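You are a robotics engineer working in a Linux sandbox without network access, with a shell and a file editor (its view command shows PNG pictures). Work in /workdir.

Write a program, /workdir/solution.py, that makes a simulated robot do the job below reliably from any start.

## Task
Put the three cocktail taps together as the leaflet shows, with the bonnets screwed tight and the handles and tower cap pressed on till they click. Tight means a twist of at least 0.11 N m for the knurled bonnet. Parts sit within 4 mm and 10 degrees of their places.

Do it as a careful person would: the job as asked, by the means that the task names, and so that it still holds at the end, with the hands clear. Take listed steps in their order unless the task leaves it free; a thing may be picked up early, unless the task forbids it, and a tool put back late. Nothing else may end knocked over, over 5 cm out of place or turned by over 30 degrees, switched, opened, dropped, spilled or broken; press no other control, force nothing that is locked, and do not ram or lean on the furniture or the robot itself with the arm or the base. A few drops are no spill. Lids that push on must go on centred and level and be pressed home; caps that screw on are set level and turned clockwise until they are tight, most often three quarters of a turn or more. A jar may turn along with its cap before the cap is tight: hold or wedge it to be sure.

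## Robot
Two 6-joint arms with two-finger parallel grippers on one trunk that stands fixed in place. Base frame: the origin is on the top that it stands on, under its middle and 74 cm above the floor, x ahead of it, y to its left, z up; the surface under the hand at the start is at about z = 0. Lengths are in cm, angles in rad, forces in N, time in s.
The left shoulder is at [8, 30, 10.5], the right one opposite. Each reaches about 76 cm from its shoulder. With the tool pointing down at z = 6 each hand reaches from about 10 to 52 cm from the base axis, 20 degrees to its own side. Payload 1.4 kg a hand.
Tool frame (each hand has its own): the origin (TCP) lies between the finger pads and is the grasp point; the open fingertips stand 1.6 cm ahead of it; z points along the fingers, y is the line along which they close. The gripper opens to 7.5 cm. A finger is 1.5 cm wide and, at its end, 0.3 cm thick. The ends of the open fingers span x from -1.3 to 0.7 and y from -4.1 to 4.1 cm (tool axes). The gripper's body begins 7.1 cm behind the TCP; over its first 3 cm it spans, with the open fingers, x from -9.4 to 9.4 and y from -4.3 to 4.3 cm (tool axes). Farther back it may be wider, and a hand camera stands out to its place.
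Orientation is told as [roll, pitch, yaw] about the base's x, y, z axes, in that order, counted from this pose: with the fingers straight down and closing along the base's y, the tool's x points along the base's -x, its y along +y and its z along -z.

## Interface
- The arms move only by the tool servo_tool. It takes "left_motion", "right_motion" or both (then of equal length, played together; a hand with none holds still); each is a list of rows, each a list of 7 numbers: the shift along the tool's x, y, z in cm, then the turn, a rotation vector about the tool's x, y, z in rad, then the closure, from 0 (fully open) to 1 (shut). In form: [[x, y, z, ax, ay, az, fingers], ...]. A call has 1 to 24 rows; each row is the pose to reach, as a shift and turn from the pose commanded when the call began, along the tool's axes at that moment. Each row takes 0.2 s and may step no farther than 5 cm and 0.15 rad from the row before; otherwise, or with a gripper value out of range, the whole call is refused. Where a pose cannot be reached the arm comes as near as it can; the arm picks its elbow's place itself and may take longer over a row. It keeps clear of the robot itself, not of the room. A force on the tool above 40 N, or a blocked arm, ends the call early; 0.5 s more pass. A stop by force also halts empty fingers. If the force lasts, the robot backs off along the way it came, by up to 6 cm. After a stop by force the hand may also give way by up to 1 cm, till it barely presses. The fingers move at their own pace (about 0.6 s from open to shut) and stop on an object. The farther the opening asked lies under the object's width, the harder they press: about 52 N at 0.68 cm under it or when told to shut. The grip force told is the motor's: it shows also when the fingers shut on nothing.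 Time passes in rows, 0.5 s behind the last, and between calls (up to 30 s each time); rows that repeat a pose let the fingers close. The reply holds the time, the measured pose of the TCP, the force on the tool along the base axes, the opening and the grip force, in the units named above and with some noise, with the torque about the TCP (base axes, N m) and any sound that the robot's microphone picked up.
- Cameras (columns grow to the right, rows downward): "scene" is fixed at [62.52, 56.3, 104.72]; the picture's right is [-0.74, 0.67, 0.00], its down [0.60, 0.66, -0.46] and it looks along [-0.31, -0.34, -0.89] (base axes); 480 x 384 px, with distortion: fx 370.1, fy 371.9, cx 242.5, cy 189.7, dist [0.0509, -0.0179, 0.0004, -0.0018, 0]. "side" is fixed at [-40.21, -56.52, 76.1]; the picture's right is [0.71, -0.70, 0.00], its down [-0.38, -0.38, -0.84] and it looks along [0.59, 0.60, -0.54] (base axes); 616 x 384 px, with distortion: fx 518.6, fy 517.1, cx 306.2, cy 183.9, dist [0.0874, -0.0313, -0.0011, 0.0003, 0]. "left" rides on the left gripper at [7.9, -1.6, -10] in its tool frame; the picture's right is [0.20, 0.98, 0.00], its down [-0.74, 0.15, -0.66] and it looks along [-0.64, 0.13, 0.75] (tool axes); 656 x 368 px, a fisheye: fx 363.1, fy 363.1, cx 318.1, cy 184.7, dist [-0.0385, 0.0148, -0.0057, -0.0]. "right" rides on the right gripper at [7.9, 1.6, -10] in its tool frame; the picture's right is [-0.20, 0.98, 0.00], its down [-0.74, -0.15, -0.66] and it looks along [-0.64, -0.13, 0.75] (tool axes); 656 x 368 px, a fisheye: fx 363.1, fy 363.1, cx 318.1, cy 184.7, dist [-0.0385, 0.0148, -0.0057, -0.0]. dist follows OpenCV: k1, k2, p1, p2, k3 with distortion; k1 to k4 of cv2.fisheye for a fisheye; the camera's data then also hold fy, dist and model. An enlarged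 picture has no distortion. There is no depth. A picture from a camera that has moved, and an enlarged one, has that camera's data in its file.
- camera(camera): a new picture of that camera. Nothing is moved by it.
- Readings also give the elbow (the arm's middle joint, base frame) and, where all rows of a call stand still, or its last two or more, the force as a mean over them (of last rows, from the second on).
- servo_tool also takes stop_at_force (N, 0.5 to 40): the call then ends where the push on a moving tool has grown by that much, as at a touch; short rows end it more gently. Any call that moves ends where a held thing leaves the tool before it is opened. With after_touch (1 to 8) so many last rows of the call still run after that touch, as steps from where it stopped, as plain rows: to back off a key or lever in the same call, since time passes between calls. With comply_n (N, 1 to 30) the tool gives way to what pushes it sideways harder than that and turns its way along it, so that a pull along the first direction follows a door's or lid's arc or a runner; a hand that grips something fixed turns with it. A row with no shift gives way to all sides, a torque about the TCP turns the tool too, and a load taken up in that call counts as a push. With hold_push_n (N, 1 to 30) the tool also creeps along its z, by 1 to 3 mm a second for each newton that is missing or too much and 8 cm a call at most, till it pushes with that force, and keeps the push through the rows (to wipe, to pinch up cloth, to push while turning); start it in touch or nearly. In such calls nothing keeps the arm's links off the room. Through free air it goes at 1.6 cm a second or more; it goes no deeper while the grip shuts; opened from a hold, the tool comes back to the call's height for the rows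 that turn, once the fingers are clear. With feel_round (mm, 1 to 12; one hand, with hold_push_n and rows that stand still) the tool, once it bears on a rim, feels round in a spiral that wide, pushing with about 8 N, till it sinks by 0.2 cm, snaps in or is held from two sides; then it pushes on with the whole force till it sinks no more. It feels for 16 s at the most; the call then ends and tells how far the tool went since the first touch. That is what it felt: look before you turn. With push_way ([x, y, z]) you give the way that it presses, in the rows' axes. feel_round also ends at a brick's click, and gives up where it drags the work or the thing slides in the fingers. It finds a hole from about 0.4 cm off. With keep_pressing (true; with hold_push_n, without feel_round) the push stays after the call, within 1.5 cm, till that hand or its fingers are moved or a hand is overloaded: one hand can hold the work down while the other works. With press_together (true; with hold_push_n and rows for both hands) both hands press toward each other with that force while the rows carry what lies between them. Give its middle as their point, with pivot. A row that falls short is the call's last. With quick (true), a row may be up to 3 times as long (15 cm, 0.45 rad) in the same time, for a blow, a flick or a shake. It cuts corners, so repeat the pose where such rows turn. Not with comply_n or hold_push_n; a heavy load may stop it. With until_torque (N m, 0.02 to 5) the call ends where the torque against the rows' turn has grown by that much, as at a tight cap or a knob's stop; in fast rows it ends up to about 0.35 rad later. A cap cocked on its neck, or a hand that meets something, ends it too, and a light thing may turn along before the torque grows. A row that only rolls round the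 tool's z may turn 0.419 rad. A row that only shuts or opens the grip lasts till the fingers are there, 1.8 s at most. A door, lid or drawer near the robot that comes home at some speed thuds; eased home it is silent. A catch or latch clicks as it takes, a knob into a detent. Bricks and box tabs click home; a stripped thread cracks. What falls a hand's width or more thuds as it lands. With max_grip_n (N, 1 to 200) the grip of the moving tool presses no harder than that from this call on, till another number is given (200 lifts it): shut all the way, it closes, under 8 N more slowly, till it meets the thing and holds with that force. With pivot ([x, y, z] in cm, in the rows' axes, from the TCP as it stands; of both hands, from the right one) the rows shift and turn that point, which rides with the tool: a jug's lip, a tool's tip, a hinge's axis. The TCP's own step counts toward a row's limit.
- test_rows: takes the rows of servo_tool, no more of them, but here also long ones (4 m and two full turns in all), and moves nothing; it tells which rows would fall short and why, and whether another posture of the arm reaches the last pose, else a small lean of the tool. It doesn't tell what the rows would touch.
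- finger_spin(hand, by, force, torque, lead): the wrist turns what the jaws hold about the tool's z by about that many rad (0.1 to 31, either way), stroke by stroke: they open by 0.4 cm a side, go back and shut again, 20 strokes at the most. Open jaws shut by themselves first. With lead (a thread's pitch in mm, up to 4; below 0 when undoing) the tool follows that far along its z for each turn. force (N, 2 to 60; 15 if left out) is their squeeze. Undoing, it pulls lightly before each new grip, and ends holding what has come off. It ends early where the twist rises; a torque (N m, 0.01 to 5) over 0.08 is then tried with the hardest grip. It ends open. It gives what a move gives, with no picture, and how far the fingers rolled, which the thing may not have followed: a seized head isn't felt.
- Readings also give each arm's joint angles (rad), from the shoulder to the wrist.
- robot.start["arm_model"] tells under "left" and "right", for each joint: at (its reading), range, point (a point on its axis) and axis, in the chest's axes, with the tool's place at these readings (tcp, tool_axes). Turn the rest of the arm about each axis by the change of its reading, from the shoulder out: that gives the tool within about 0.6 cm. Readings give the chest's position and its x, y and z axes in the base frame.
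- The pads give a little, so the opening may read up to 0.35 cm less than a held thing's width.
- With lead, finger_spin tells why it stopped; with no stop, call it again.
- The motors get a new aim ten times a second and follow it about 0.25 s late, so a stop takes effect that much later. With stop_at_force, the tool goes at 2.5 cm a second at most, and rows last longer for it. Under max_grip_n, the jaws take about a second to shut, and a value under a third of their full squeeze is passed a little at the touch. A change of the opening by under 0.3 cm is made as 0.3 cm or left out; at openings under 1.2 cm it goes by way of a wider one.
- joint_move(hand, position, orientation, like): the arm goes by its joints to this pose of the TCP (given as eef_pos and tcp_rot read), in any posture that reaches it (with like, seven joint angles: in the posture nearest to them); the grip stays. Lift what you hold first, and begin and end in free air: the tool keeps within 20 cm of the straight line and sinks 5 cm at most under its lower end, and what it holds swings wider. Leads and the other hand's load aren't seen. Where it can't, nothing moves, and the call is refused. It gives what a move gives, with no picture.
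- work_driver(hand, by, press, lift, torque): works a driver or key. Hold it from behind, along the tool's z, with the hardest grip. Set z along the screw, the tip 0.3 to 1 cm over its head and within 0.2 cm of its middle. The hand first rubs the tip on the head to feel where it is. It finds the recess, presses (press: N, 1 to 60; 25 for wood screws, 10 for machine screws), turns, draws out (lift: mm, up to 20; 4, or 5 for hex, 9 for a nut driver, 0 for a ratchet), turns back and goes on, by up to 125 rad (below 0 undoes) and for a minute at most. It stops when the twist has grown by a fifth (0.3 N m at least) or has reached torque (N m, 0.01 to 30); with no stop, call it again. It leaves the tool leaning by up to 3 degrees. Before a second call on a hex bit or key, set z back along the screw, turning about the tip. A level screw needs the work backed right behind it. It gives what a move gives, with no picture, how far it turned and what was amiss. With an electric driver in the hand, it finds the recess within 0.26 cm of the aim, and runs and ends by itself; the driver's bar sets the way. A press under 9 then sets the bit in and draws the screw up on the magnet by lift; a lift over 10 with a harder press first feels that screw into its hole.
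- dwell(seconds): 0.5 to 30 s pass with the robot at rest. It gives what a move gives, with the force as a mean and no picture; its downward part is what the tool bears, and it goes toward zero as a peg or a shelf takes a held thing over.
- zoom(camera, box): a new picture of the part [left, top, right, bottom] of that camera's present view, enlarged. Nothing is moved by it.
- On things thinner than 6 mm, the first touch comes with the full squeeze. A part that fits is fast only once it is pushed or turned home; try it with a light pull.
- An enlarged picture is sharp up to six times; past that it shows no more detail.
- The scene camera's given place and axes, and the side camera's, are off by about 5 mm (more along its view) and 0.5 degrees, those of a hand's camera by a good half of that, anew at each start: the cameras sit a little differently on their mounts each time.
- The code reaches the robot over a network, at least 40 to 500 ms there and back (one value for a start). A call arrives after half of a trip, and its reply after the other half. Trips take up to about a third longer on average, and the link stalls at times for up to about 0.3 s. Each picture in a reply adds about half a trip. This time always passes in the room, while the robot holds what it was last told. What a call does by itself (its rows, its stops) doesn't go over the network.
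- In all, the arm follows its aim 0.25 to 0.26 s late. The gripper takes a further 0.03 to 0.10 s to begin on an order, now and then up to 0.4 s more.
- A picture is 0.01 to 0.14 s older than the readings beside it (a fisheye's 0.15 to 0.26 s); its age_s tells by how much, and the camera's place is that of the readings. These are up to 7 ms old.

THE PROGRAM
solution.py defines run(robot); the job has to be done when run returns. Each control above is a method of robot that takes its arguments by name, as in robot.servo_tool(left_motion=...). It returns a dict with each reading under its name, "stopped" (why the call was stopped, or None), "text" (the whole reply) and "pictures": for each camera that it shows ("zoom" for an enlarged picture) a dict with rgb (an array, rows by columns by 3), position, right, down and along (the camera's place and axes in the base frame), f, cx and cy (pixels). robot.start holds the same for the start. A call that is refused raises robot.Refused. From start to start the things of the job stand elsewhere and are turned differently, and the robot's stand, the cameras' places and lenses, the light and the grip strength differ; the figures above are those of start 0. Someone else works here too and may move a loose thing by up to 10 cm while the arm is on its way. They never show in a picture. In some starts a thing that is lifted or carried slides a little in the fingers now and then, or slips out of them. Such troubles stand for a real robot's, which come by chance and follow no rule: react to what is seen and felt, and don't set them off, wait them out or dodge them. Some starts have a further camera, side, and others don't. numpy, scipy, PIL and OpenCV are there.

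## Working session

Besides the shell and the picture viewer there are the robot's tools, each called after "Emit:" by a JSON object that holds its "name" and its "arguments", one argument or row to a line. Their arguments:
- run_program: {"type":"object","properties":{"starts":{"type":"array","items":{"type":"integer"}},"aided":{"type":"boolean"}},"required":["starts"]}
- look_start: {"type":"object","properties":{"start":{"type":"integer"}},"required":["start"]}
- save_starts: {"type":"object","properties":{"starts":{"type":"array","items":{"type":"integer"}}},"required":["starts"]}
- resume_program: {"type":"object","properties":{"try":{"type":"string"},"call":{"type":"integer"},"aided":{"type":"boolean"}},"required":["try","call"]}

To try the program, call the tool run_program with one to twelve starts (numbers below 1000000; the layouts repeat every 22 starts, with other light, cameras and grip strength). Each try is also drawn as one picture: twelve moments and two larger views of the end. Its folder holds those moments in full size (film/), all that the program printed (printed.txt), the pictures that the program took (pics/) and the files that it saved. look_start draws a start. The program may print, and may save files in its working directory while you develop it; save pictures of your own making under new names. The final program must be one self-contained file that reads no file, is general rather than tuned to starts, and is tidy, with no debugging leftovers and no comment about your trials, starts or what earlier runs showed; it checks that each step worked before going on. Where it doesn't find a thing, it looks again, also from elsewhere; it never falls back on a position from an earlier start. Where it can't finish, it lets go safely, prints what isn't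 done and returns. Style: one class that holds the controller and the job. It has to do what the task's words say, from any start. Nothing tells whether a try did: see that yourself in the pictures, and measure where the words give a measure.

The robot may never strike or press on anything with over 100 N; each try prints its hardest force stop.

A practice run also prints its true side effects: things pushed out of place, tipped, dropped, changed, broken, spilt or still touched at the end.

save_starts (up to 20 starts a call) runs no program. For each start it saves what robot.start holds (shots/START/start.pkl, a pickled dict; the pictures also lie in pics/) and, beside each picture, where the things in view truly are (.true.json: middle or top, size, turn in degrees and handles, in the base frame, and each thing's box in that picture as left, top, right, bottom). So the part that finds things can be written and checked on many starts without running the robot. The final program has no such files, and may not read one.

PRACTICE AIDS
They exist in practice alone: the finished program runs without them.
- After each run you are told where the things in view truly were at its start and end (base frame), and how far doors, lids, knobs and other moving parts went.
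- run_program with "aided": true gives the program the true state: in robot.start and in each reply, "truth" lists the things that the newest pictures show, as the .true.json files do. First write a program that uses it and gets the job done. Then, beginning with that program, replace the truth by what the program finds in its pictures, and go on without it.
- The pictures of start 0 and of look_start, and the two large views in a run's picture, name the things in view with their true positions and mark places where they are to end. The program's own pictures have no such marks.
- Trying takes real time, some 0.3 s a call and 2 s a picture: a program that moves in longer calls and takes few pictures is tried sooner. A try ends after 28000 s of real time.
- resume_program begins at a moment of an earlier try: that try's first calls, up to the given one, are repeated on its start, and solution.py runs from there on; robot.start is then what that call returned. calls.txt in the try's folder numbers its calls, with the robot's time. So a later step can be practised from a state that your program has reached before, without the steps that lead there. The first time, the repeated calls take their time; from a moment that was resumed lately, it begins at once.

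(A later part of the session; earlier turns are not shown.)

```bash
cd /workdir && cat src/d_motion.py src/e_look.py
```

```text
Setback = RuntimeError      # a step did not go as planned and has to be tried anew
TROUBLES = (Setback, ValueError)


class TapAssembly:
    """The controller of the two arms and the job."""

    def __init__(self, robot):
        self.robot = robot
        self.reply = robot.start
        self.random = np.random.default_rng(0)
        self.sounds = []
        self.stand = np.eye(4)      # the robot's base frame in the world
        self.cameras = [Record(name=name, lens=picture)
                        for name, picture in robot.start["pictures"].items() if name not in SIDE]
        self.things = []
        self.piece = None           # the thing that is being mounted
        self.todo = sum(STEPS, [])
        self.room = []
        self.unseen = []            # where things may stand that are not found yet
        self.doubts = []            # finds that have shown only once: (thing, its pose before, the sight)
        self.arms = []
        for hand in SIDE:
            arm = Record(name=hand, lens=robot.start["pictures"][hand], width=7.5, squeeze=None, held=None,
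                         flaws=USUAL_FLAWS, sights=[], drift=np.eye(4), barred=[])
            arm.read = read_pose(robot.start, hand)
            arm.eye = inv(self.footing(arm) @ arm.read) @ make_view(arm.lens).pose      # the camera in the tool frame
            self.arms.append(arm)

    # ------------------------------------------------------------ where the arms truly are

    @staticmethod
    def footing(arm):
        return shift(6, 30 * SIDE[arm.name])

    def foot(self, arm, flaws):
        return arm.drift @ self.stand @ self.footing(arm) @ twist(flaws[:6])

    @staticmethod
    def bend(q, flaws):
        """How far the joints truly stand from their readings: offsets, and sag under the links' weight."""
        return np.r_[0, flaws[6:11]] + gravity_torques(q) @ (np.eye(4, 6, 1) * flaws[11:, None])

    def frames(self, arm, q, flaws=None):
        flaws = arm.flaws if flaws is None else flaws
        foot = self.foot(arm, flaws)
        return [foot @ F for F in chain(q + self.bend(q, flaws))]

    @staticmethod
    def joints(arm):
        return solve_joints(arm.read)

    @staticmethod
    def within_limits(q):
        return bool(((q > LIMITS[0] - 0.005) & (q < LIMITS[1] + 0.005)).all())

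    def tool(self, arm):
        return self.frames(arm, self.joints(arm))[6]

    def joints_for(self, arm, poses):
        """The readings at which the tool truly stands at these poses."""
        true = q = solve_joints(inv(self.foot(arm, arm.flaws)) @ poses)
        for _ in range(2):
            q = true - self.bend(q, arm.flaws)
        return q

    def learn(self, arm, view, seen, truly, doubt):
        """Refits the arm's flaws, given that a thing that truly stands at a pose, within doubt, was seen."""
        cover = inv(seen.info + np.diag([0.01] * 3 + [1.0] * 3)) + np.diag(np.square(doubt))
        arm.sights.append((view.joints, inv(self.frames(arm, view.joints)[6]) @ seen.pose, inv(truly),
                           inv(np.linalg.cholesky(cover))))
        q, in_tool, back, weight = (np.array(v) for v in zip(*arm.sights))

        def misfit(flaws):
            off = weight @ untwist(back @ self.frames(arm, q, flaws)[6] @ in_tool)[..., None]
            return np.r_[off.ravel(), (flaws - USUAL_FLAWS) / FLAW_SPREAD]

        arm.flaws = least_squares(misfit, arm.flaws, x_scale=FLAW_SPREAD, loss="soft_l1", f_scale=2, max_nfev=20).x

    # ------------------------------------------------------------ keeping clear

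    def balls(self, arm, q, width, load=None):
        """Middles (posture, ball, xyz) and radii of the balls that make up an arm and its load."""
        F = self.frames(arm, q)
        groups = [(6, hand_balls(arm.name, width))] + [(i, np.array(b)) for i, b in LINK_BALLS.items()]
        if load is not None:
            points = HULLS[load.kind]
            cell = max(np.ptp(points, axis=0).max() / 12, 0.7)
            points = apply(load.grip, points[np.unique(np.round(points / cell), axis=0, return_index=True)[1]])
            groups.append((6, np.c_[points, np.full(len(points), 0.1)]))
        middles = [b[:, :3] @ np.swapaxes(F[i][:, :3, :3], 1, 2) + F[i][:, None, :3, 3] for i, b in groups]
        return np.concatenate(middles, 1), np.concatenate([b[:, 3] for _, b in groups])

    def gaps(self, arm, q, width, load=None, but=(), finesse=1.0, alone=False):
        """For each posture, the arm's gaps to its joints' limits, to itself, to the room, to where things are unseen,
        to the things and to the other arm. The fingers' gaps count finesse times."""
        wrist = SHOULDER[0] + np.sin(q[:, 1:4].cumsum(1)) @ [UPPER_ARM, FOREARM, WRIST]
        spare = np.minimum(np.minimum(q - LIMITS[0], LIMITS[1] - q).min(1), 0.4 * q[:, 2] ** 2)
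        gaps = np.tile(np.nan_to_num(np.minimum(150 * spare - 4, wrist - 4), nan=-9.0), (6, 1))
        ok = gaps[0] > -5
        if not ok.any():
            return gaps
        middles, radii = self.balls(arm, q[ok], width, load)
        far = np.array([middles[..., 2], *np.full((3, *middles.shape[:2]), 99.0)])
        for i, S in [(0, S) for S in self.room] + [(1, S) for S in self.unseen]:
            far[i] = np.minimum(far[i], (middles @ S[:, :3].T - S[:, 3]).max(2))
        for thing in self.things:
            if thing.lost or thing is arm.held or any(thing is b for b in but):
                continue
            local = apply(inv(thing.pose), middles)
            lo, hi = BOUNDS[thing.kind]
            near = np.maximum(lo - local, local - hi).max(2) < radii + 3
            if near.any():
                far[2, near] = np.minimum(far[2, near], distance(local[near], SHAPES[thing.kind].solids))
        for other in self.arms:
            if other is not arm and not alone:
                their, sizes = self.balls(other, self.joints(other)[None], other.width, other.held)
                near = np.maximum(their[0].min(0) - middles, middles - their[0].max(0)).max(2) < 12
                far[3, near] = (cdist(middles[near], their[0]) - sizes - 2).min(1, initial=99)
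        far -= radii
        far[..., :FINGER_BALLS] *= finesse
        upper = np.flatnonzero(radii == LINK_BALLS[1][0][3])
        hand = middles[:, FINGER_BALLS:upper[0], None] - middles[:, None, upper]
        own = (norm(hand, axis=3) - radii[FINGER_BALLS:upper[0], None] - radii[upper]).min((1, 2))
        gaps[1:, ok] = [np.minimum(own, 2 * leeway(arm.name, q[ok]) - 0.3), *far.min(2)]
        return gaps

    def route(self, arm, start, goal):
        """Postures between which the arm goes freely from start to goal."""
        ends = np.array([start, goal])
        if not self.within_limits(goal):
            raise Setback("a pose is out of the %s arm's reach" % arm.name)
        slack = self.gaps(arm, ends, arm.width, arm.held) - 0.15
        slack = np.maximum(slack.min(0), np.minimum(slack, 0.5))
        barred = [q for q in arm.barred if not near_any(q, ends)]

        def blocked(q):
            need = np.minimum((slack[:, None] + 0.12 * norm((q[:, None] - ends) * LEVERS, axis=2)).min(2), 2.2)
            return (self.gaps(arm, q, arm.width, arm.held) < need).any(0) | near_any(q, barred)

        def free(path):
            return not blocked(spaced(path, 1.5)).any()

        def toll(q):
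            """A way counts more where it raises or tips a load."""
            if not arm.held:
                return np.ones(len(q))
            load = self.frames(arm, np.vstack([ends, q]))[6] @ arm.held.grip
            return 1 + np.maximum(load[2:, 2, 3] - load[:2, 2, 3].max() - 3, 0) / 3 \
                + 5 * norm(load[2:, :3, 2] - load[1, :3, 2], axis=1)

        def effort(path):
            q = spaced(path, 4)
            return norm(np.diff(q, axis=0) * LEVERS, axis=1) @ np.convolve(toll(q), (1, 1), "valid")

        if free(ends):
            return ends
        q, ways = ends, []
        for wide in (0.15, 0.3, *[0.6] * 14):
            more = self.scatter(arm, ends, wide)
            q = np.vstack([q, more[~blocked(more)]])
            path = cheapest_way(q, toll(q), free)
            ways += [] if path is None else [path]
            if ways and (toll(ways[-1]).max() < 2.5 or len(ways) > 7):
                break
        if not ways:
            raise Setback("no free way for the %s arm" % arm.name)
        path = min(ways, key=effort)
        least = effort(path)
        for _ in range(20 * len(path)):         # takes out detours, of all joints or of some
            q = spaced(path, 5)
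            i, j = np.sort(self.random.choice(len(q), 2, replace=False))
            some = self.random.random(6) < self.random.choice((0.3, 1))
            part = np.where(some, np.linspace(q[i], q[j], j + 1 - i), q[i:j + 1])
            other = np.vstack([q[:i], part, q[j + 1:]])
            if effort(other) < 0.98 * least and free(part):
                path, least = other, effort(other)
        return path

    def scatter(self, arm, ends, wide, count=1000):
        """Postures about the way between two. In many of them a load is only shifted and turned level."""
        share = self.random.uniform(-0.1, 1.1, (count, 1)).clip(0, 1)
        noise = self.random.normal(size=(count, 6)) * wide
        q = ends[0] + share * (ends[1] - ends[0]) + noise * self.random.random((count, 1)) * 1.5
        if arm.held:
            way = line(*self.frames(arm, ends)[6] @ arm.held.grip)
            way = way[(share[:, 0] * (len(way) - 1)).astype(int)]
            loads = turn(2, 2.5 * noise[:, 3]) @ way
            loads[:, :3, 3] = way[:, :3, 3] + noise[:, :3] * [22, 22, 6] + 2 * Z
            q = np.vstack([q[:count // 3], self.joints_for(arm, loads @ inv(arm.held.grip))])
        return q[np.isfinite(q).all(1)]

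    # ------------------------------------------------------------ moving

    def call(self, name, **arguments):
        try:
            reply = getattr(self.robot, name)(**arguments)
        except self.robot.Refused as refusal:
            raise Setback("the robot refused a call: %s" % refusal) from None
        if "t" in reply:
            self.reply = reply
            for arm in self.arms:
                arm.read = read_pose(reply, arm.name)
        self.sounds += [line for line in reply["text"].splitlines() if line.startswith("heard")]
        return reply

    def play(self, arm, poses, **options):
        """Sends poses in the arm's own frame as rows. Gives why the arm stopped short, if it did."""
        closure = 1 - (arm.width if arm.squeeze is None else arm.squeeze) / 7.5
        aim = arm.read
        poses = [P for A, B in zip([aim, *poses], poses) for P in line(A, B, 4.5, 0.145)[1:]]
        for i in range(0, len(poses), 24):
            rows = [[*map(float, untwist(inv(aim) @ P)), float(closure)] for P in poses[i:i + 24]]
            reply = self.call("servo_tool", **{arm.name + "_motion": rows}, **options)
            aim = poses[i:i + 24][-1]
            stop = reply["stopped"] or next((k for k in reply if "out of reach" in k), None)
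            if arm.held and self.reply[arm.name + "_width"] < arm.held.hold.width / 2:
                thing, arm.held = arm.held, None
                thing.pose, thing.lost, thing.fell = shift(*(thing.pose + 2 * self.tool(arm))[:3, 3] / 3), True, True
                raise Setback("the %s slipped out of the fingers" % thing.kind)
            if stop:
                return stop
        return None

    def travel(self, arm, goal):
        """Goes to a posture by a free way."""
        self.swing(arm, self.route(arm, self.joints(arm), goal))

    def swing(self, arm, path):
        q = spaced(path, 0.3)
        poses = chain(q)[6]
        steps = untwist(inv(poses[:-1]) @ poses[1:])
        way = np.r_[0, np.maximum(norm(steps[:, :3], axis=1) / 3.0, norm(steps[:, 3:], axis=1) / 0.11).cumsum()]
        marks = np.linspace(0, way[-1], 2 + int(way[-1]))[1:]
        rows = list(poses[np.searchsorted(way, marks - 1e-9)])
        stop = self.play(arm, rows + rows[-1:] * 2)
        if stop:
            ahead = norm((q - self.joints(arm)) * LEVERS, axis=1).argmin() + 12
            arm.barred.append(q[min(ahead, len(q) - 1)])
            raise Setback("the %s arm stopped on its way: %s" % (arm.name, stop))

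    def slide(self, arm, goal, step=1.0, rest=2, **options):
        """Moves the tool straight to a pose in the world. Gives why it stopped short, if it did."""
        way = self.joints_for(arm, line(self.tool(arm), goal, 0.2))[1:]
        end = next(filter(self.within_limits, way[::-1]), self.joints(arm))
        rows = list(line(arm.read, chain(end)[6], step, 0.06)[1:])
        return self.play(arm, rows + rows[-1:] * rest, **options) or "out of reach" * (not self.within_limits(way[-1]))

    def open_to(self, arm, width):
        if arm.squeeze is not None or abs(width - arm.width) > 0.05:
            arm.width, arm.squeeze = width, None
            self.play(arm, [arm.read] * 2)

    # ------------------------------------------------------------ looking

    def zoom(self, camera, middle, reach):
        size = np.array(camera.lens["rgb"].shape[1::-1])
        middle = np.clip(np.array([camera.lens["cx"], camera.lens["cy"]]) + middle, 30, size - 30)
        box = np.r_[np.maximum(middle - reach, 0), np.minimum(middle + reach, size)]
        view = make_view(self.call("zoom", camera=camera.name, box=[float(v) for v in box])["pictures"]["zoom"])
        view.camera = camera
        return view

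    def snap(self, arm, point, half):
        """An enlarged picture by the arm's camera that takes in half a width about a point in the world."""
        x, y, z = apply(inv(self.tool(arm) @ arm.eye), point)
        f, r = arm.lens["f"], np.hypot(x, y)
        angle = np.arctan2(r, z)
        angle *= 1 + sum(k * angle ** (2 * i + 2) for i, k in enumerate(arm.lens["dist"]))
        view = self.zoom(arm, f * angle * np.array([x, y]) / r, max(45, f * np.arctan2(half, np.hypot(r, z))))
        view.pose, view.joints = self.tool(arm) @ arm.eye, self.joints(arm)
        return view

    def look(self, camera, point, half, but=()):
        """The same by any camera, with all that may hide something in the picture."""
        if camera.name in SIDE:
            view = self.snap(camera, point, half)
        else:
            x, y, z = apply(inv(camera.pose), point)
            scale = camera.lens["f"] / z
            view = self.zoom(camera, np.array([x, y]) * scale, max(35, half * scale))
            view.pose = camera.pose
        view.screens = self.solids(but)
        for arm in self.arms:
            F = self.frames(arm, self.joints(arm))
            ends = [F[i][:3, 3] for i in range(5)] + [apply(F[6], (-4.35, 0, -7))]
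            view.screens += [rod(a, b, 3.8, 6) for a, b in zip(ends, ends[1:3 if arm is camera else None])]
            bracket = [rod((0, 0, -12), (10.5, -1.8 * SIDE[arm.name], -11), 2.5, 6)] * (arm is not camera)
            view.screens += moved(F[6], fingers(self.reply[arm.name + "_width"]).solids + bracket)
        return view

    def pose_of(self, thing):
        return next((self.tool(arm) @ thing.grip for arm in self.arms if arm.held is thing), thing.pose)

    def viewpoints(self, arm, point, near, far, gap=2.5, count=4000, alone=False):
        """Free postures in which the arm's camera has a point before it, and where the camera then is."""
        tilt, yaw, roll, u, v, depth = self.random.uniform((-25, 0, -25, -0.25, -0.35, near),
                                                           (65, 360, 25, 0.25, 0.05, far), (count, 6)).T
        rays = np.c_[u, v, np.ones(count)]
        poses = pointing(tilt, yaw) @ turn(0, roll * DEG)
        in_tool = apply(arm.eye, rays * (depth / norm(rays, axis=1))[:, None])
        poses[:, :3, 3] = point - (poses[:, :3, :3] @ in_tool[..., None])[..., 0]
        q = self.joints_for(arm, poses)
        ok = (self.gaps(arm, q, 7.5, arm.held, alone=alone).min(0) > gap) & ~near_any(q, arm.barred)
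        return q[ok], poses[ok] @ arm.eye

    def parking(self, arm):
        return np.array([0.35 * SIDE[arm.name], -0.55, 1.55, 1.55, 0.0, 0.0])

    def use(self, arm):
        """Takes the other arm out of the way."""
        for other in self.arms:
            if other is not arm and np.abs(self.joints(other) - self.parking(other)).max() > 0.1:
                self.travel(other, self.parking(other))
                other.drift = np.eye(4)

    def find_tower(self):
        """Sets the world frame on the tower, as the room's cameras show it."""
        views, tower = [self.zoom(camera, 0, 999) for camera in self.cameras], SHAPES["tower"]
        poses = [shift(x, y) @ turn(2, a * DEG) for x in (25, 55) for y in (-30, 0, 30) for a in range(0, 360, 12)]
        close = [search(tower, [M @ turn(2, a * DEG) for a in range(-9, 10, 3)], views, square(2.5, 0.5), 0.5)[0]
                 for _, M, _ in search(tower, poses, views, square(15, 1.5), 1.5, 4, 6)]
        M = max(close, key=lambda found: found[0])[1]
        seen = [fit(tower, M, [view], [1, 1, 0.7, 0.01, 0.01, 0.03], (3, 2, 1, 0.8)) for view in views]
        if max(s.match for s in seen) < 0.5:
            raise Setback("the tower was not found")
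        self.stand = inv(levelled(max(seen, key=lambda s: s.match).pose, 0))
        for camera, view, s in zip(self.cameras, views, seen):
            camera.pose = (inv(s.pose) if s.match > 0.5 else self.stand) @ view.pose
        self.things = [thing_at("tower", np.eye(4))] + [
            thing_at(kind, None) for kind in (*LIKELY, "bush", "bush", "bonnet", "bonnet")]
        foot = [cone(4, 0, 6.5, 16), block((-3.6, -10, 0), (3.6, 10, 0.2))]
        mast = [cone(4.5, 0, 4.5, 10), rod((0, 0, 7), (-25, 0, 66), 3)]
        self.room = [np.array([[-1.0, 0, 0, -TABLE[1][0]]]), np.array([[0, -1.0, 0, -TABLE[1][1]]])] \
            + moved(self.stand, mast + [S for arm in self.arms for S in moved(self.footing(arm), foot)])

    def gauge_camera(self, arm):
        """Finds how the camera sits on its mount, from its own fingers."""
        for _ in range(3):
            view = self.snap(arm, apply(self.tool(arm), (0, 0, -0.8)), 7)
            view.pose = arm.eye
            seen = fit(fingers(self.reply[arm.name + "_width"]), np.eye(4), [view], [0.3] * 3 + [0.005] * 3,
                       (16, 10, 6, 3, 1.5, 0.8), arm.eye)
            if seen.match > 0.7:
                arm.eye = inv(seen.pose) @ arm.eye
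                return
            self.swing(arm, [self.joints(arm), self.joints(arm) - [0, 0, 0, 0.15, 0, 0]])
        raise Setback("the %s hand's camera does not show its fingers" % arm.name)

    def sight_tower(self, arm):
        """Takes a picture of the whole tower and learns the arm's flaws from it."""
        tower, pivot = SHAPES["tower"], shift(-7, 0, 10)
        view = self.look(arm, pivot[:3, 3], 22, self.things[:1])
        ray = pivot[:3, 3] - view.pose[:3, 3]
        ray /= norm(ray)
        across = np.cross(ray, Z) / norm(np.cross(ray, Z))
        offsets = square(6, 0.6) @ [across, np.cross(ray, across), ray]
        starts = []
        for roll, depth in product((-6, -3, 0, 3, 6), (-1.5, 0, 1.5)):
            M = pivot @ twist(np.r_[depth * ray, roll * DEG * ray]) @ inv(pivot)
            table = scores(tower, M, [view], offsets, 0.6)
            starts.append((table.max(), shift(*offsets[table.argmax()]) @ M))
        starts.sort(key=lambda s: -s[0])
        seen = max((fit(tower, M, [view], [2] * 3 + [0.1] * 3, (8, 5, 3, 2, 1.2, 0.8), pivot) for _, M in starts[:4]),
                   key=lambda s: s.match)
        if seen.match > 0.72:
            seen.pose = seen.pose @ pivot
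            self.learn(arm, view, seen, pivot, [0.05] * 3 + [0.002] * 3)
        return seen.match > 0.72

    def gauge_arm(self, arm):
        """Looks at the tower from postures that differ much, to learn where the hand truly is."""
        self.use(arm)
        q, eyes = self.viewpoints(arm, (-7, 0, 11), 24, 42, gap=4.5)
        q = q[eyes[:, 2, 3] > 22]
        far = 200 - norm((q - self.joints(arm)) * LEVERS, axis=1)
        for n in range(min(8, len(q))):
            goal = q[far.argmax()]
            self.travel(arm, goal)
            if self.sight_tower(arm):
                self.search_views(self.panoramas([*self.cameras, arm]), ["leaflet"], False)
            if len(arm.sights) >= 4:
                return
            far = np.minimum(far if n else np.inf, norm((q - goal) * [1, 1, 1, 1, 1, 0.5], axis=1))
        if len(arm.sights) < 2:
            raise Setback("the %s hand's camera does not find the tower" % arm.name)
```

```bash
cd /workdir && cat src/e_more.py src/g_job.py
```

```text
    # ------------------------------------------------------------ finding the loose things

    def solids(self, but=()):
        return [S for thing in self.things if not thing.lost and not any(thing is b for b in but)
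                for S in moved(self.pose_of(thing), SHAPES[thing.kind].solids)]

    def occupied(self, points, things):
        """Which points lie within the outline of a thing or of the robot's stand, seen from above."""
        return np.any([distance(points * [1, 1, 0] + 0.1 * Z, self.room) < 0]
                      + [covers(thing, points) for thing in things if not thing.lost], 0)

    def floors(self, points, thing):
        """How high a missing thing would lie at each of the points; NaN where it cannot be, or be told from another."""
        taken = self.occupied(points, []) | (norm((points - self.stand[:3, 3])[:, :2], axis=1) < 6.5)
        heights = np.where(taken, np.nan, 0)
        for other in self.things:
            if other.lost or other.pose[2, 3] > 10:
                continue
            if thing.fell and thing.kind not in FLAT and other.kind in TOPS:
                heights = np.maximum(heights, covers(other, points) * (other.pose[2, 3] + TOPS[other.kind]))
            elif not thing.fell and RANK.get(other.kind, 0) <= RANK.get(thing.kind, 99):
                heights[covers(other, points)] = np.nan
        return heights.round(1)

    def inspect(self, camera, thing, reach, aim=None, known=False):
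        """Looks closely at a thing. Gives its pose, if it shows within reach of where it should be."""
        middle, size = shift(*middle_of(thing.kind, thing.pose)), np.ptp(BOUNDS[thing.kind], axis=0).max()
        view = self.look(camera, middle[:3, 3] if aim is None else aim,
                         norm(np.ptp(BOUNDS[thing.kind], axis=0)) / 2 + reach, [thing])
        yaws = (0,) if is_round(thing.kind, thing.pose) else (0, -4, 4)
        poses = [middle @ turn(2, a * DEG) @ inv(middle) @ thing.pose for a in yaws]
        if thing.fell and not known:
            poses += [propped(thing.kind, pose, out, rise) for pose in poses for out in (X, -X, Y, -Y)
                      for rise in ((1, 2, 3) if thing.kind in FLAT else (0.7, 1.5)) if rise < size / 4.5]
        elif thing.kind == "lever" and thing.lost and not thing.fell:       # it may lean in its hole
            poses += [levelled(thing.pose, 1.1) @ turn(2, a * DEG) @ turn(1, slant * DEG) @ shift(z=-0.6)
                      for a in range(0, 360, 30) for slant in (0, 10, 20)]
        lean = 0.04 if thing.fell or len(poses) > 3 else 0.01
        seen = track(SHAPES[thing.kind], poses, view, reach, [1, 1, 0.3, lean, lean, 0.1 if len(yaws) > 1 else 1e-4],
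                     inv(thing.pose) @ middle, True, 180 if thing.pose[2, 2] < 0.7 and not known else 12 * thing.fell)
        match, paint, share = PROOF[thing.kind]
        seen.sure = seen.match > match - 0.05 and seen.share > 0.2 if known \
            else seen.match > match and seen.paint >= paint and seen.share > share and self.stands_out(thing, seen)
        return seen

    @staticmethod
    def stands_out(thing, seen):
        """Whether a small fallen thing shows by edges of its own, not by those of what it lies on."""
        return not thing.fell or thing.kind in FLAT or seen.own > 0.36

    def scan(self, view, thing, count):
        """The likeliest poses in a view of a missing thing."""
        kind, spots, found = thing.kind, SPOTS.reshape(-1, 3), []
        size = np.ptp(BOUNDS[kind], axis=0)[:2].max()
        step = np.clip(size / 16, 0.3, 1.5)
        half = step * round(min(20, 0.2 * view.pose[2, 3] / step))
        floors = self.floors(spots, thing)
        shown = shows(view, spots + np.outer(np.nan_to_num(floors) + 1, Z)).reshape(SPOTS.shape[:2])
        floors[~maximum_filter(shown, 1 + 2 * int(size / 9)).ravel()] = np.nan
        for floor, rest in product(np.unique(floors[floors > -1]), RESTS[kind] if thing.fell else [np.eye(4)]):
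            mask = maximum_filter(np.pad((floors == floor).reshape(SPOTS.shape[:2]), 1), 1 + 2 * thing.fell)
            yaws = range(-32, 33, 8) if kind == "leaflet" else (0,) if is_round(kind, rest) \
                else range(0, 171 if kind in FLAT else 353, 8)
            rest = shift(*-middle_of(kind, rest)[:2] * thing.fell) @ rest
            poses = [shift(*tile + floor * Z) @ turn(2, a * DEG) @ rest for a in yaws
                     for tile in np.unique(np.round(spots[floors == floor] / (2 * half)), axis=0) * 2 * half]

            def allowed(places):
                return mask[tuple(np.clip((places[:, :2] - TABLE[0]) / 2 + 1.5, 0, np.add(SPOTS.shape[:2], 1))
                                  .astype(int).T)]

            found += search(SHAPES[kind], poses, [altered(view, screens=[])], square(half, step), step,
                            count + 4 * thing.fell, max(2, size / 4), allowed, BOUNDS[kind].mean(0) * thing.fell)
        if thing.fell:
            found = [(self.merit(view, thing, M, step), M) for score, M, _ in found if score > 0.15]
        found.sort(key=lambda place: -place[0])
        return [M for score, M, *_ in found[:count] if score > (0 if thing.fell else LIKELY[kind])]

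    def merit(self, view, thing, pose, step):
        """How far above doubt it is that a view shows a fallen thing within a step of a pose."""
        s, middle = SHAPES[thing.kind], shift(*middle_of(thing.kind, pose))
        widths = np.geomspace(1 + step * view.f / norm((middle - view.pose)[:3, 3]), 0.9, 4)
        seen = judged(s, fit(s, pose, [view], [0.5, 0.5, 0.2, 0.03, 0.03, 0.1], widths, inv(pose) @ middle), view)
        edges_found = seen.match if thing.kind in FLAT else seen.match / 2 + seen.own * 0.6
        return (edges_found + 0.3 * seen.paint - 0.4) * min(seen.share, 0.8) * self.possible(thing, seen.pose)

    def outlooks(self, cameras, thing, near, radius, count):
        """Views of where a thing may lie about a point, each of where earlier ones showed least."""
        spots = SPOTS[::2, ::2].reshape(-1, 3)
        spots = spots + np.outer(self.floors(spots, thing) + 1, Z)
        spots = spots[spots[:, 2] > 0]
        need = np.exp(-np.square(norm(spots[:, :2] - near[:2], axis=1) / radius))
        around = np.exp(-np.square(cdist(spots, spots) / 12))
        for n in range(count):
            middle = spots[(around @ need).argmax()]
            for camera in cameras(middle):
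                view = self.look(camera, middle, min(radius, 22))
                need[shows(view, spots)] *= 0.3
                yield view
            need[norm(spots - middle, axis=1) < 9] *= 0.5

    def overhead(self, point):
        """Brings the camera of a free hand high over a point. Gives its arm, if one gets there."""
        options = []
        for arm in self.arms:
            if arm.held is None:
                q, eyes = self.viewpoints(arm, point, 26, 45, alone=True)
                options += [(eye[2] / norm(eye - point) - norm((p - self.joints(arm)) * LEVERS) / 400, arm, p)
                            for p, eye in zip(q, eyes[:, :3, 3]) if not hidden(point[None], eye, self.solids())[0]]
        if not options:
            return []
        _, arm, q = max(options, key=lambda option: option[0])
        self.go_and_look(arm, q)
        return [arm]

    def go_and_look(self, arm, q):
        self.use(arm)
        arm.drift = np.eye(4)
        self.travel(arm, q)
        self.open_to(arm, 7.5)

    def missing(self, kinds):
        return [thing for thing in self.things if thing.lost and thing.kind in kinds]

    def panoramas(self, cameras):
        return (self.look(camera, np.array([0, 0, 8.0]), 99) for camera in cameras)

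    def search_views(self, views, kinds=LIKELY, confirming=True):
        """Goes through views till no thing of these kinds is missing."""
        while self.missing(kinds) and (view := next(views, None)):
            for kind in kinds:
                wanted = self.missing([kind])
                for M in self.scan(view, wanted[-1], len(wanted) + 2) if wanted else ():
                    if wanted and self.possible(wanted[-1], M):
                        seen = self.inspect(view.camera, altered(wanted[-1], pose=M), 1 if kind in ROUND else 5)
                        if seen.sure:
                            self.doubts += [(wanted[-1], wanted[-1].pose, seen)] * (kind != "leaflet")
                            self.note(wanted.pop(), seen)
            if confirming:
                self.confirm()

    def note(self, thing, seen):
        """Takes a find down. Less striking things that were thought to stand at that place are missing again."""
        thing.pose, thing.lost = seen.pose if thing.fell else levelled(seen.pose, 0), False
        thing.tumbled |= thing.fell
        for other in self.things:
            if RANK.get(other.kind, 0) > RANK.get(thing.kind, 99) and not (other.lost or other.done or thing.fell):
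                other.lost = covers(thing, other.pose[None, :3, 3])[0]

    def confirm(self):
        """Looks from elsewhere at the things that have shown only once. Those that do not show again are missing."""
        self.doubts.sort(key=lambda doubt: doubt[2].pose[1, 3])
        while self.doubts:
            thing, before, first = self.doubts[-1]
            if not thing.lost:
                reach = 1 if first.view.camera.name in SIDE else 3
                seen = self.inspect(self.face(thing, first.view.pose[:3, 3]), thing, reach, None, True)
                off = norm(middle_of(thing.kind, seen.pose) - middle_of(thing.kind, thing.pose))
                seen.sure &= not thing.fell or seen.share > 0.45 and seen.match > PROOF[thing.kind][0] - 0.02
                thing.pose, thing.lost = before, True
                if seen.sure and off < reach + (1 if thing.kind in FLAT else 0.4) and self.possible(thing, seen.pose) \
                        and self.stands_out(thing, seen):
                    self.note(thing, seen)
                    if thing.kind == "stocked rack":
                        self.unpack(thing, (first, seen))
            self.doubts.pop()

    def possible(self, thing, pose):
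        """Whether a thing seen at a pose is not another that is known, nor the rim of the tray's seat."""
        off, middle = inv(STEPS[0][0][1]) @ pose, middle_of(thing.kind, pose)[None]
        inside = thing.fell and distance(middle + 0.3 * Z, self.solids([thing]))[0] < 0
        return self.floors(middle, thing)[0] > -1 and not inside \
            and not (thing.kind == "tray" and norm(off[:2, 3]) < 2.5 and abs(off[0, 0]) > 0.99 and off[2, 3] < -0.25)

    def unpack(self, rack, sights):
        """Takes down what stands in the rack, the badges by their colours."""
        holders = [shift(0, y, 1.4) for y in RACK_ROW]
        colours = max(permutations(BADGES), key=lambda order: sum(
            painted(SHAPES[colour], seen.pose @ at, seen.view)[0]
            for colour, at in zip(order, holders) for seen in sights))
        rack.kind = "rack"
        for colour, at in zip(colours, holders):
            self.things += [thing_at(kind, rack.pose @ at @ shift(x, 0, z))
                            for kind, x, z in ((colour, 0, 0), ("handle", 5.2, 0), ("lever", -5.2, -0.9))]

    def survey(self, attempt):
        """Finds all things, and meanwhile learns where the hands truly are."""
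        middle, small = np.array([-10.0, 0, 0]), thing_at("bonnet", None)
        self.search_views(self.panoramas(self.cameras), list(LIKELY)[:4], False)
        self.search_views(self.outlooks(lambda point: self.cameras, small, middle, 40, 5), LIKELY, False)
        low, behind = block((-99, -99, 0), (99, 99, 10)), block((9, -99, 0), (99, 99, 28))
        for arm in self.arms:
            self.unseen = [low] + [behind] * len(self.missing(["leaflet"]))
            self.gauge_camera(arm)
            self.gauge_arm(arm)
        self.unseen = [low] + [behind] * len(self.missing(["leaflet"]))
        self.confirm()
        self.search_views(self.outlooks(self.overhead, small, middle, 40, 24))
        self.unseen = [behind] * len(self.missing(["leaflet"]))

    def follow_rack(self, rack):
        """The rack is loose. Finds it anew, and takes along all that it holds."""
        load = [thing for thing in self.things if stands_in(thing, rack)]
        for camera in self.overhead(rack.pose[:3, 3]) + self.cameras:
            seen = self.inspect(camera, rack, 11, None, True)
            if seen.sure:
                move = levelled(seen.pose, 0) @ inv(rack.pose)
                for thing in load:
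                    thing.pose = move @ thing.pose
                return

    def seek_on_tower(self, thing):
        """Looks whether a missing thing sits at the place to which it was taken after all."""
        supposed = altered(thing, pose=thing.move.place)
        arm = self.face(supposed)
        self.sight_place(arm, supposed.pose[:3, 3])
        if self.sight_on_tower(arm, supposed):
            thing.pose, thing.lost, thing.fell, thing.placed = supposed.pose, False, False, thing.move.final

    def find_again(self, thing):
        """Looks for a thing that is not where it was: there again, near there, then all over the table."""
        if thing.searches > 3:
            raise Setback("the %s is nowhere to be seen" % thing.kind)
        self.unseen.append(block((-99, -99, 0), (99, 99, 9)))
        for rack in self.things:
            if rack.kind == "rack" and stands_in(thing, rack):
                self.follow_rack(rack)
        near = np.array([-10.0, 0, 0]) if thing.pose is None else thing.pose[:3, 3] * [1, 1, 0]
        if thing.fell and thing.move and thing.move.place[2, 3] > 10:
            self.seek_on_tower(thing)
        elif thing.pose is not None and not thing.fell:
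            seen = self.inspect(self.face(thing), thing, 1, None, True)
            if seen.sure:
                thing.pose, thing.lost = seen.pose, False
        for cameras, radius, count in ((self.overhead, 14, 4), (lambda point: self.cameras, 14, 2),
                                       (self.overhead, 40, 14), (lambda point: self.cameras, 40, 5)):
            thing.fell |= thing.kind not in LIKELY and thing.lost
            self.search_views(self.outlooks(cameras, thing, near, radius, count), [thing.kind])
        self.unseen.pop()
        if thing.lost:
            thing.fell, thing.searches = thing.kind in PARTS, thing.searches + 1
            raise Setback("the %s was not found" % thing.kind)

    # ------------------------------------------------------------ the job

    def next_move(self, kind, goal):
        """The best move toward a goal of any loose thing of a kind. One that sits on the tower comes first."""
        things = [thing for thing in self.things if thing.kind == kind and not (thing.done or thing.lost)]
        for arm in self.arms:
            arm.drift = np.eye(4)
        return max((self.plan(thing, goal) for thing in list(filter(self.on_tower, things)) or things),
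                   key=lambda move: move.value, default=Record(value=-99, thing=None))

    def best_order(self, step):
        """The order of a step's parts in which they are least in each other's way."""
        options = []
        for order in permutations(step):
            before, values = [dict(vars(thing)) for thing in self.things], []
            for kind, goal in order:
                move = self.next_move(kind, goal)
                values.append(move.value)
                if move.value > -9:
                    move.thing.pose, move.thing.done = goal, True
            for thing, state in zip(self.things, before):
                vars(thing).update(state)
            options.append((min(values) + 0.2 * sum(values), order))
            if min(values) > 2:
                break
        return max(options, key=lambda option: option[0])[1]

    def one(self, kind):
        return next(thing for thing in self.things if thing.kind == kind)

    def place_for(self, kind, goal):
        """The grate's place goes by where the tray has settled."""
        return levelled(self.one("tray").pose, goal[2, 3]) if kind == "grate" else goal

    def bring(self, kind, goal):
        """Carries a thing of a kind to its goal, by way of stations where it has to be taken anew."""
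        for _ in range(16):
            for thing in self.missing(["stocked rack", kind]):
                if thing.lost:
                    self.find_again(thing)
            if self.piece and self.piece.placed:
                return
            if not any(arm.held for arm in self.arms):
                move = self.next_move(kind, self.place_for(kind, goal))
                self.piece = move.thing
                if move.value < -9:
                    if any(arm.barred for arm in self.arms):
                        self.unbar()
                    elif self.piece:
                        self.shove(self.piece, goal)
                    continue
                if kind == "grate" and self.piece.shoves:       # the hand has passed close by the tray
                    self.piece.shoves = []
                    self.push_home(self.one("tray"), STEPS[0][0][1])
                    continue
                self.piece.move = move
                self.fetch(move.arm, move.thing, move.hold)
            self.sounds, move = [], self.piece.move
            self.put(move.arm, move.place)
            self.piece.placed = move.final
        raise Setback("the %s does not get to its place" % kind)

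    def check_seat(self, thing, goal):
        """Makes sure that a small thing sits in its place."""
        near = [arm for arm in self.arms if norm((self.tool(arm) - goal)[:3, 3]) < 15
                and self.shows_face(thing, self.tool(arm) @ arm.eye)]
        for arm in near + [None]:
            arm = arm or self.face(thing)
            self.sight_place(arm, goal[:3, 3] + Z * PARTS[thing.kind].depth)
            if self.sight_on_tower(arm, thing):
                break
        else:
            thing.lost, thing.fell, thing.placed = True, True, False
            raise Setback("the %s does not show in its place" % thing.kind)
        off = middle_of(thing.kind, thing.pose) - middle_of(thing.kind, goal)
        if off[2] > 0.7 or norm(off[:2]) > 0.6 or thing.pose[2, 2] < np.cos(12 * DEG):
            thing.placed = False
            raise Setback("the %s has not sunk into its place" % thing.kind)
        thing.pose = goal

    def fasten(self, thing, goal):
        part = PARTS[thing.kind]
        if part.aside:
            self.push_home(thing, self.place_for(thing.kind, goal))
        else:
            self.check_seat(thing, goal)
            if thing.kind == "bonnet":
                self.screw(thing, goal)
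            if part.click and not self.clicked():
                self.press_home(thing)
            thing.pose = shift(z=-THREAD * (thing.kind == "bonnet")) @ goal
        thing.done = True

    def free_hands(self, loaded_too):
        for arm in self.arms:
            if arm.held is None and arm.squeeze is not None:
                self.open_to(arm, min(max(arm.width, self.reply[arm.name + "_width"] + 1), 7.5))
                self.withdraw(arm)
            elif arm.held and loaded_too:
                self.set_aside(arm)

    def mount(self, kind, goal):
        """Brings a thing of a kind to its goal and makes it fast there."""
        self.unbar()

        def attempt(n):
            self.free_hands(n % 3 == 2)
            self.bring(kind, goal)
            self.fasten(self.piece, goal)

        if not self.persist(attempt, 12):
            raise Setback("the %s could not be mounted" % kind)
        self.piece = None
        self.todo = [(k, place) for k, place in self.todo if k != kind or norm((place - goal)[:3, 3]) > 2]

    def unbar(self):
        for arm in self.arms:
            arm.barred = []

    def persist(self, attempt, times):
        """Makes numbered attempts till one gets through. Gives whether one did."""
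        for n in range(times):
            unseen = list(self.unseen)
            try:
                attempt(n)
                return True
            except TROUBLES as trouble:
                self.unseen = unseen
                self.report(trouble)
        return False

    def report(self, trouble):
        print("Setback:", trouble)

    def get_ready(self, attempt):
        """Draws the arms back, each time to another side, and finds the tower."""
        for arm in self.arms:
            q, goal = self.joints(arm), self.parking(arm) * [1 - attempt, 1, 1, 1, 1, 1]
            self.swing(arm, [q, np.r_[q[0], goal[1:]], goal])
        self.find_tower()

    def assemble(self, attempt):
        for step in STEPS:
            for kind, goal in self.best_order(step):
                self.mount(kind, goal)

    def stand_back(self, attempt):
        """Sets down what a hand still holds, at last just where it is, and takes both hands clear."""
        for arm in self.arms:
            if arm.held and attempt > 1:
                self.slide(arm, shift(z=-self.pose_of(arm.held)[2, 3]) @ self.tool(arm), stop_at_force=10)
                self.release(arm, self.pose_of(arm.held))
        self.free_hands(True)
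        self.use(None)

    def work(self):
        if self.persist(self.get_ready, 3) and self.persist(self.survey, 4):
            self.persist(self.assemble, 1)
        self.persist(self.stand_back, 4)
        if self.todo:
            print("Not done:", ", ".join(kind + " badge" * (kind in BADGES) for kind, _ in self.todo))
        else:
            print("All parts are mounted.")


def run(robot):
    TapAssembly(robot).work()
```

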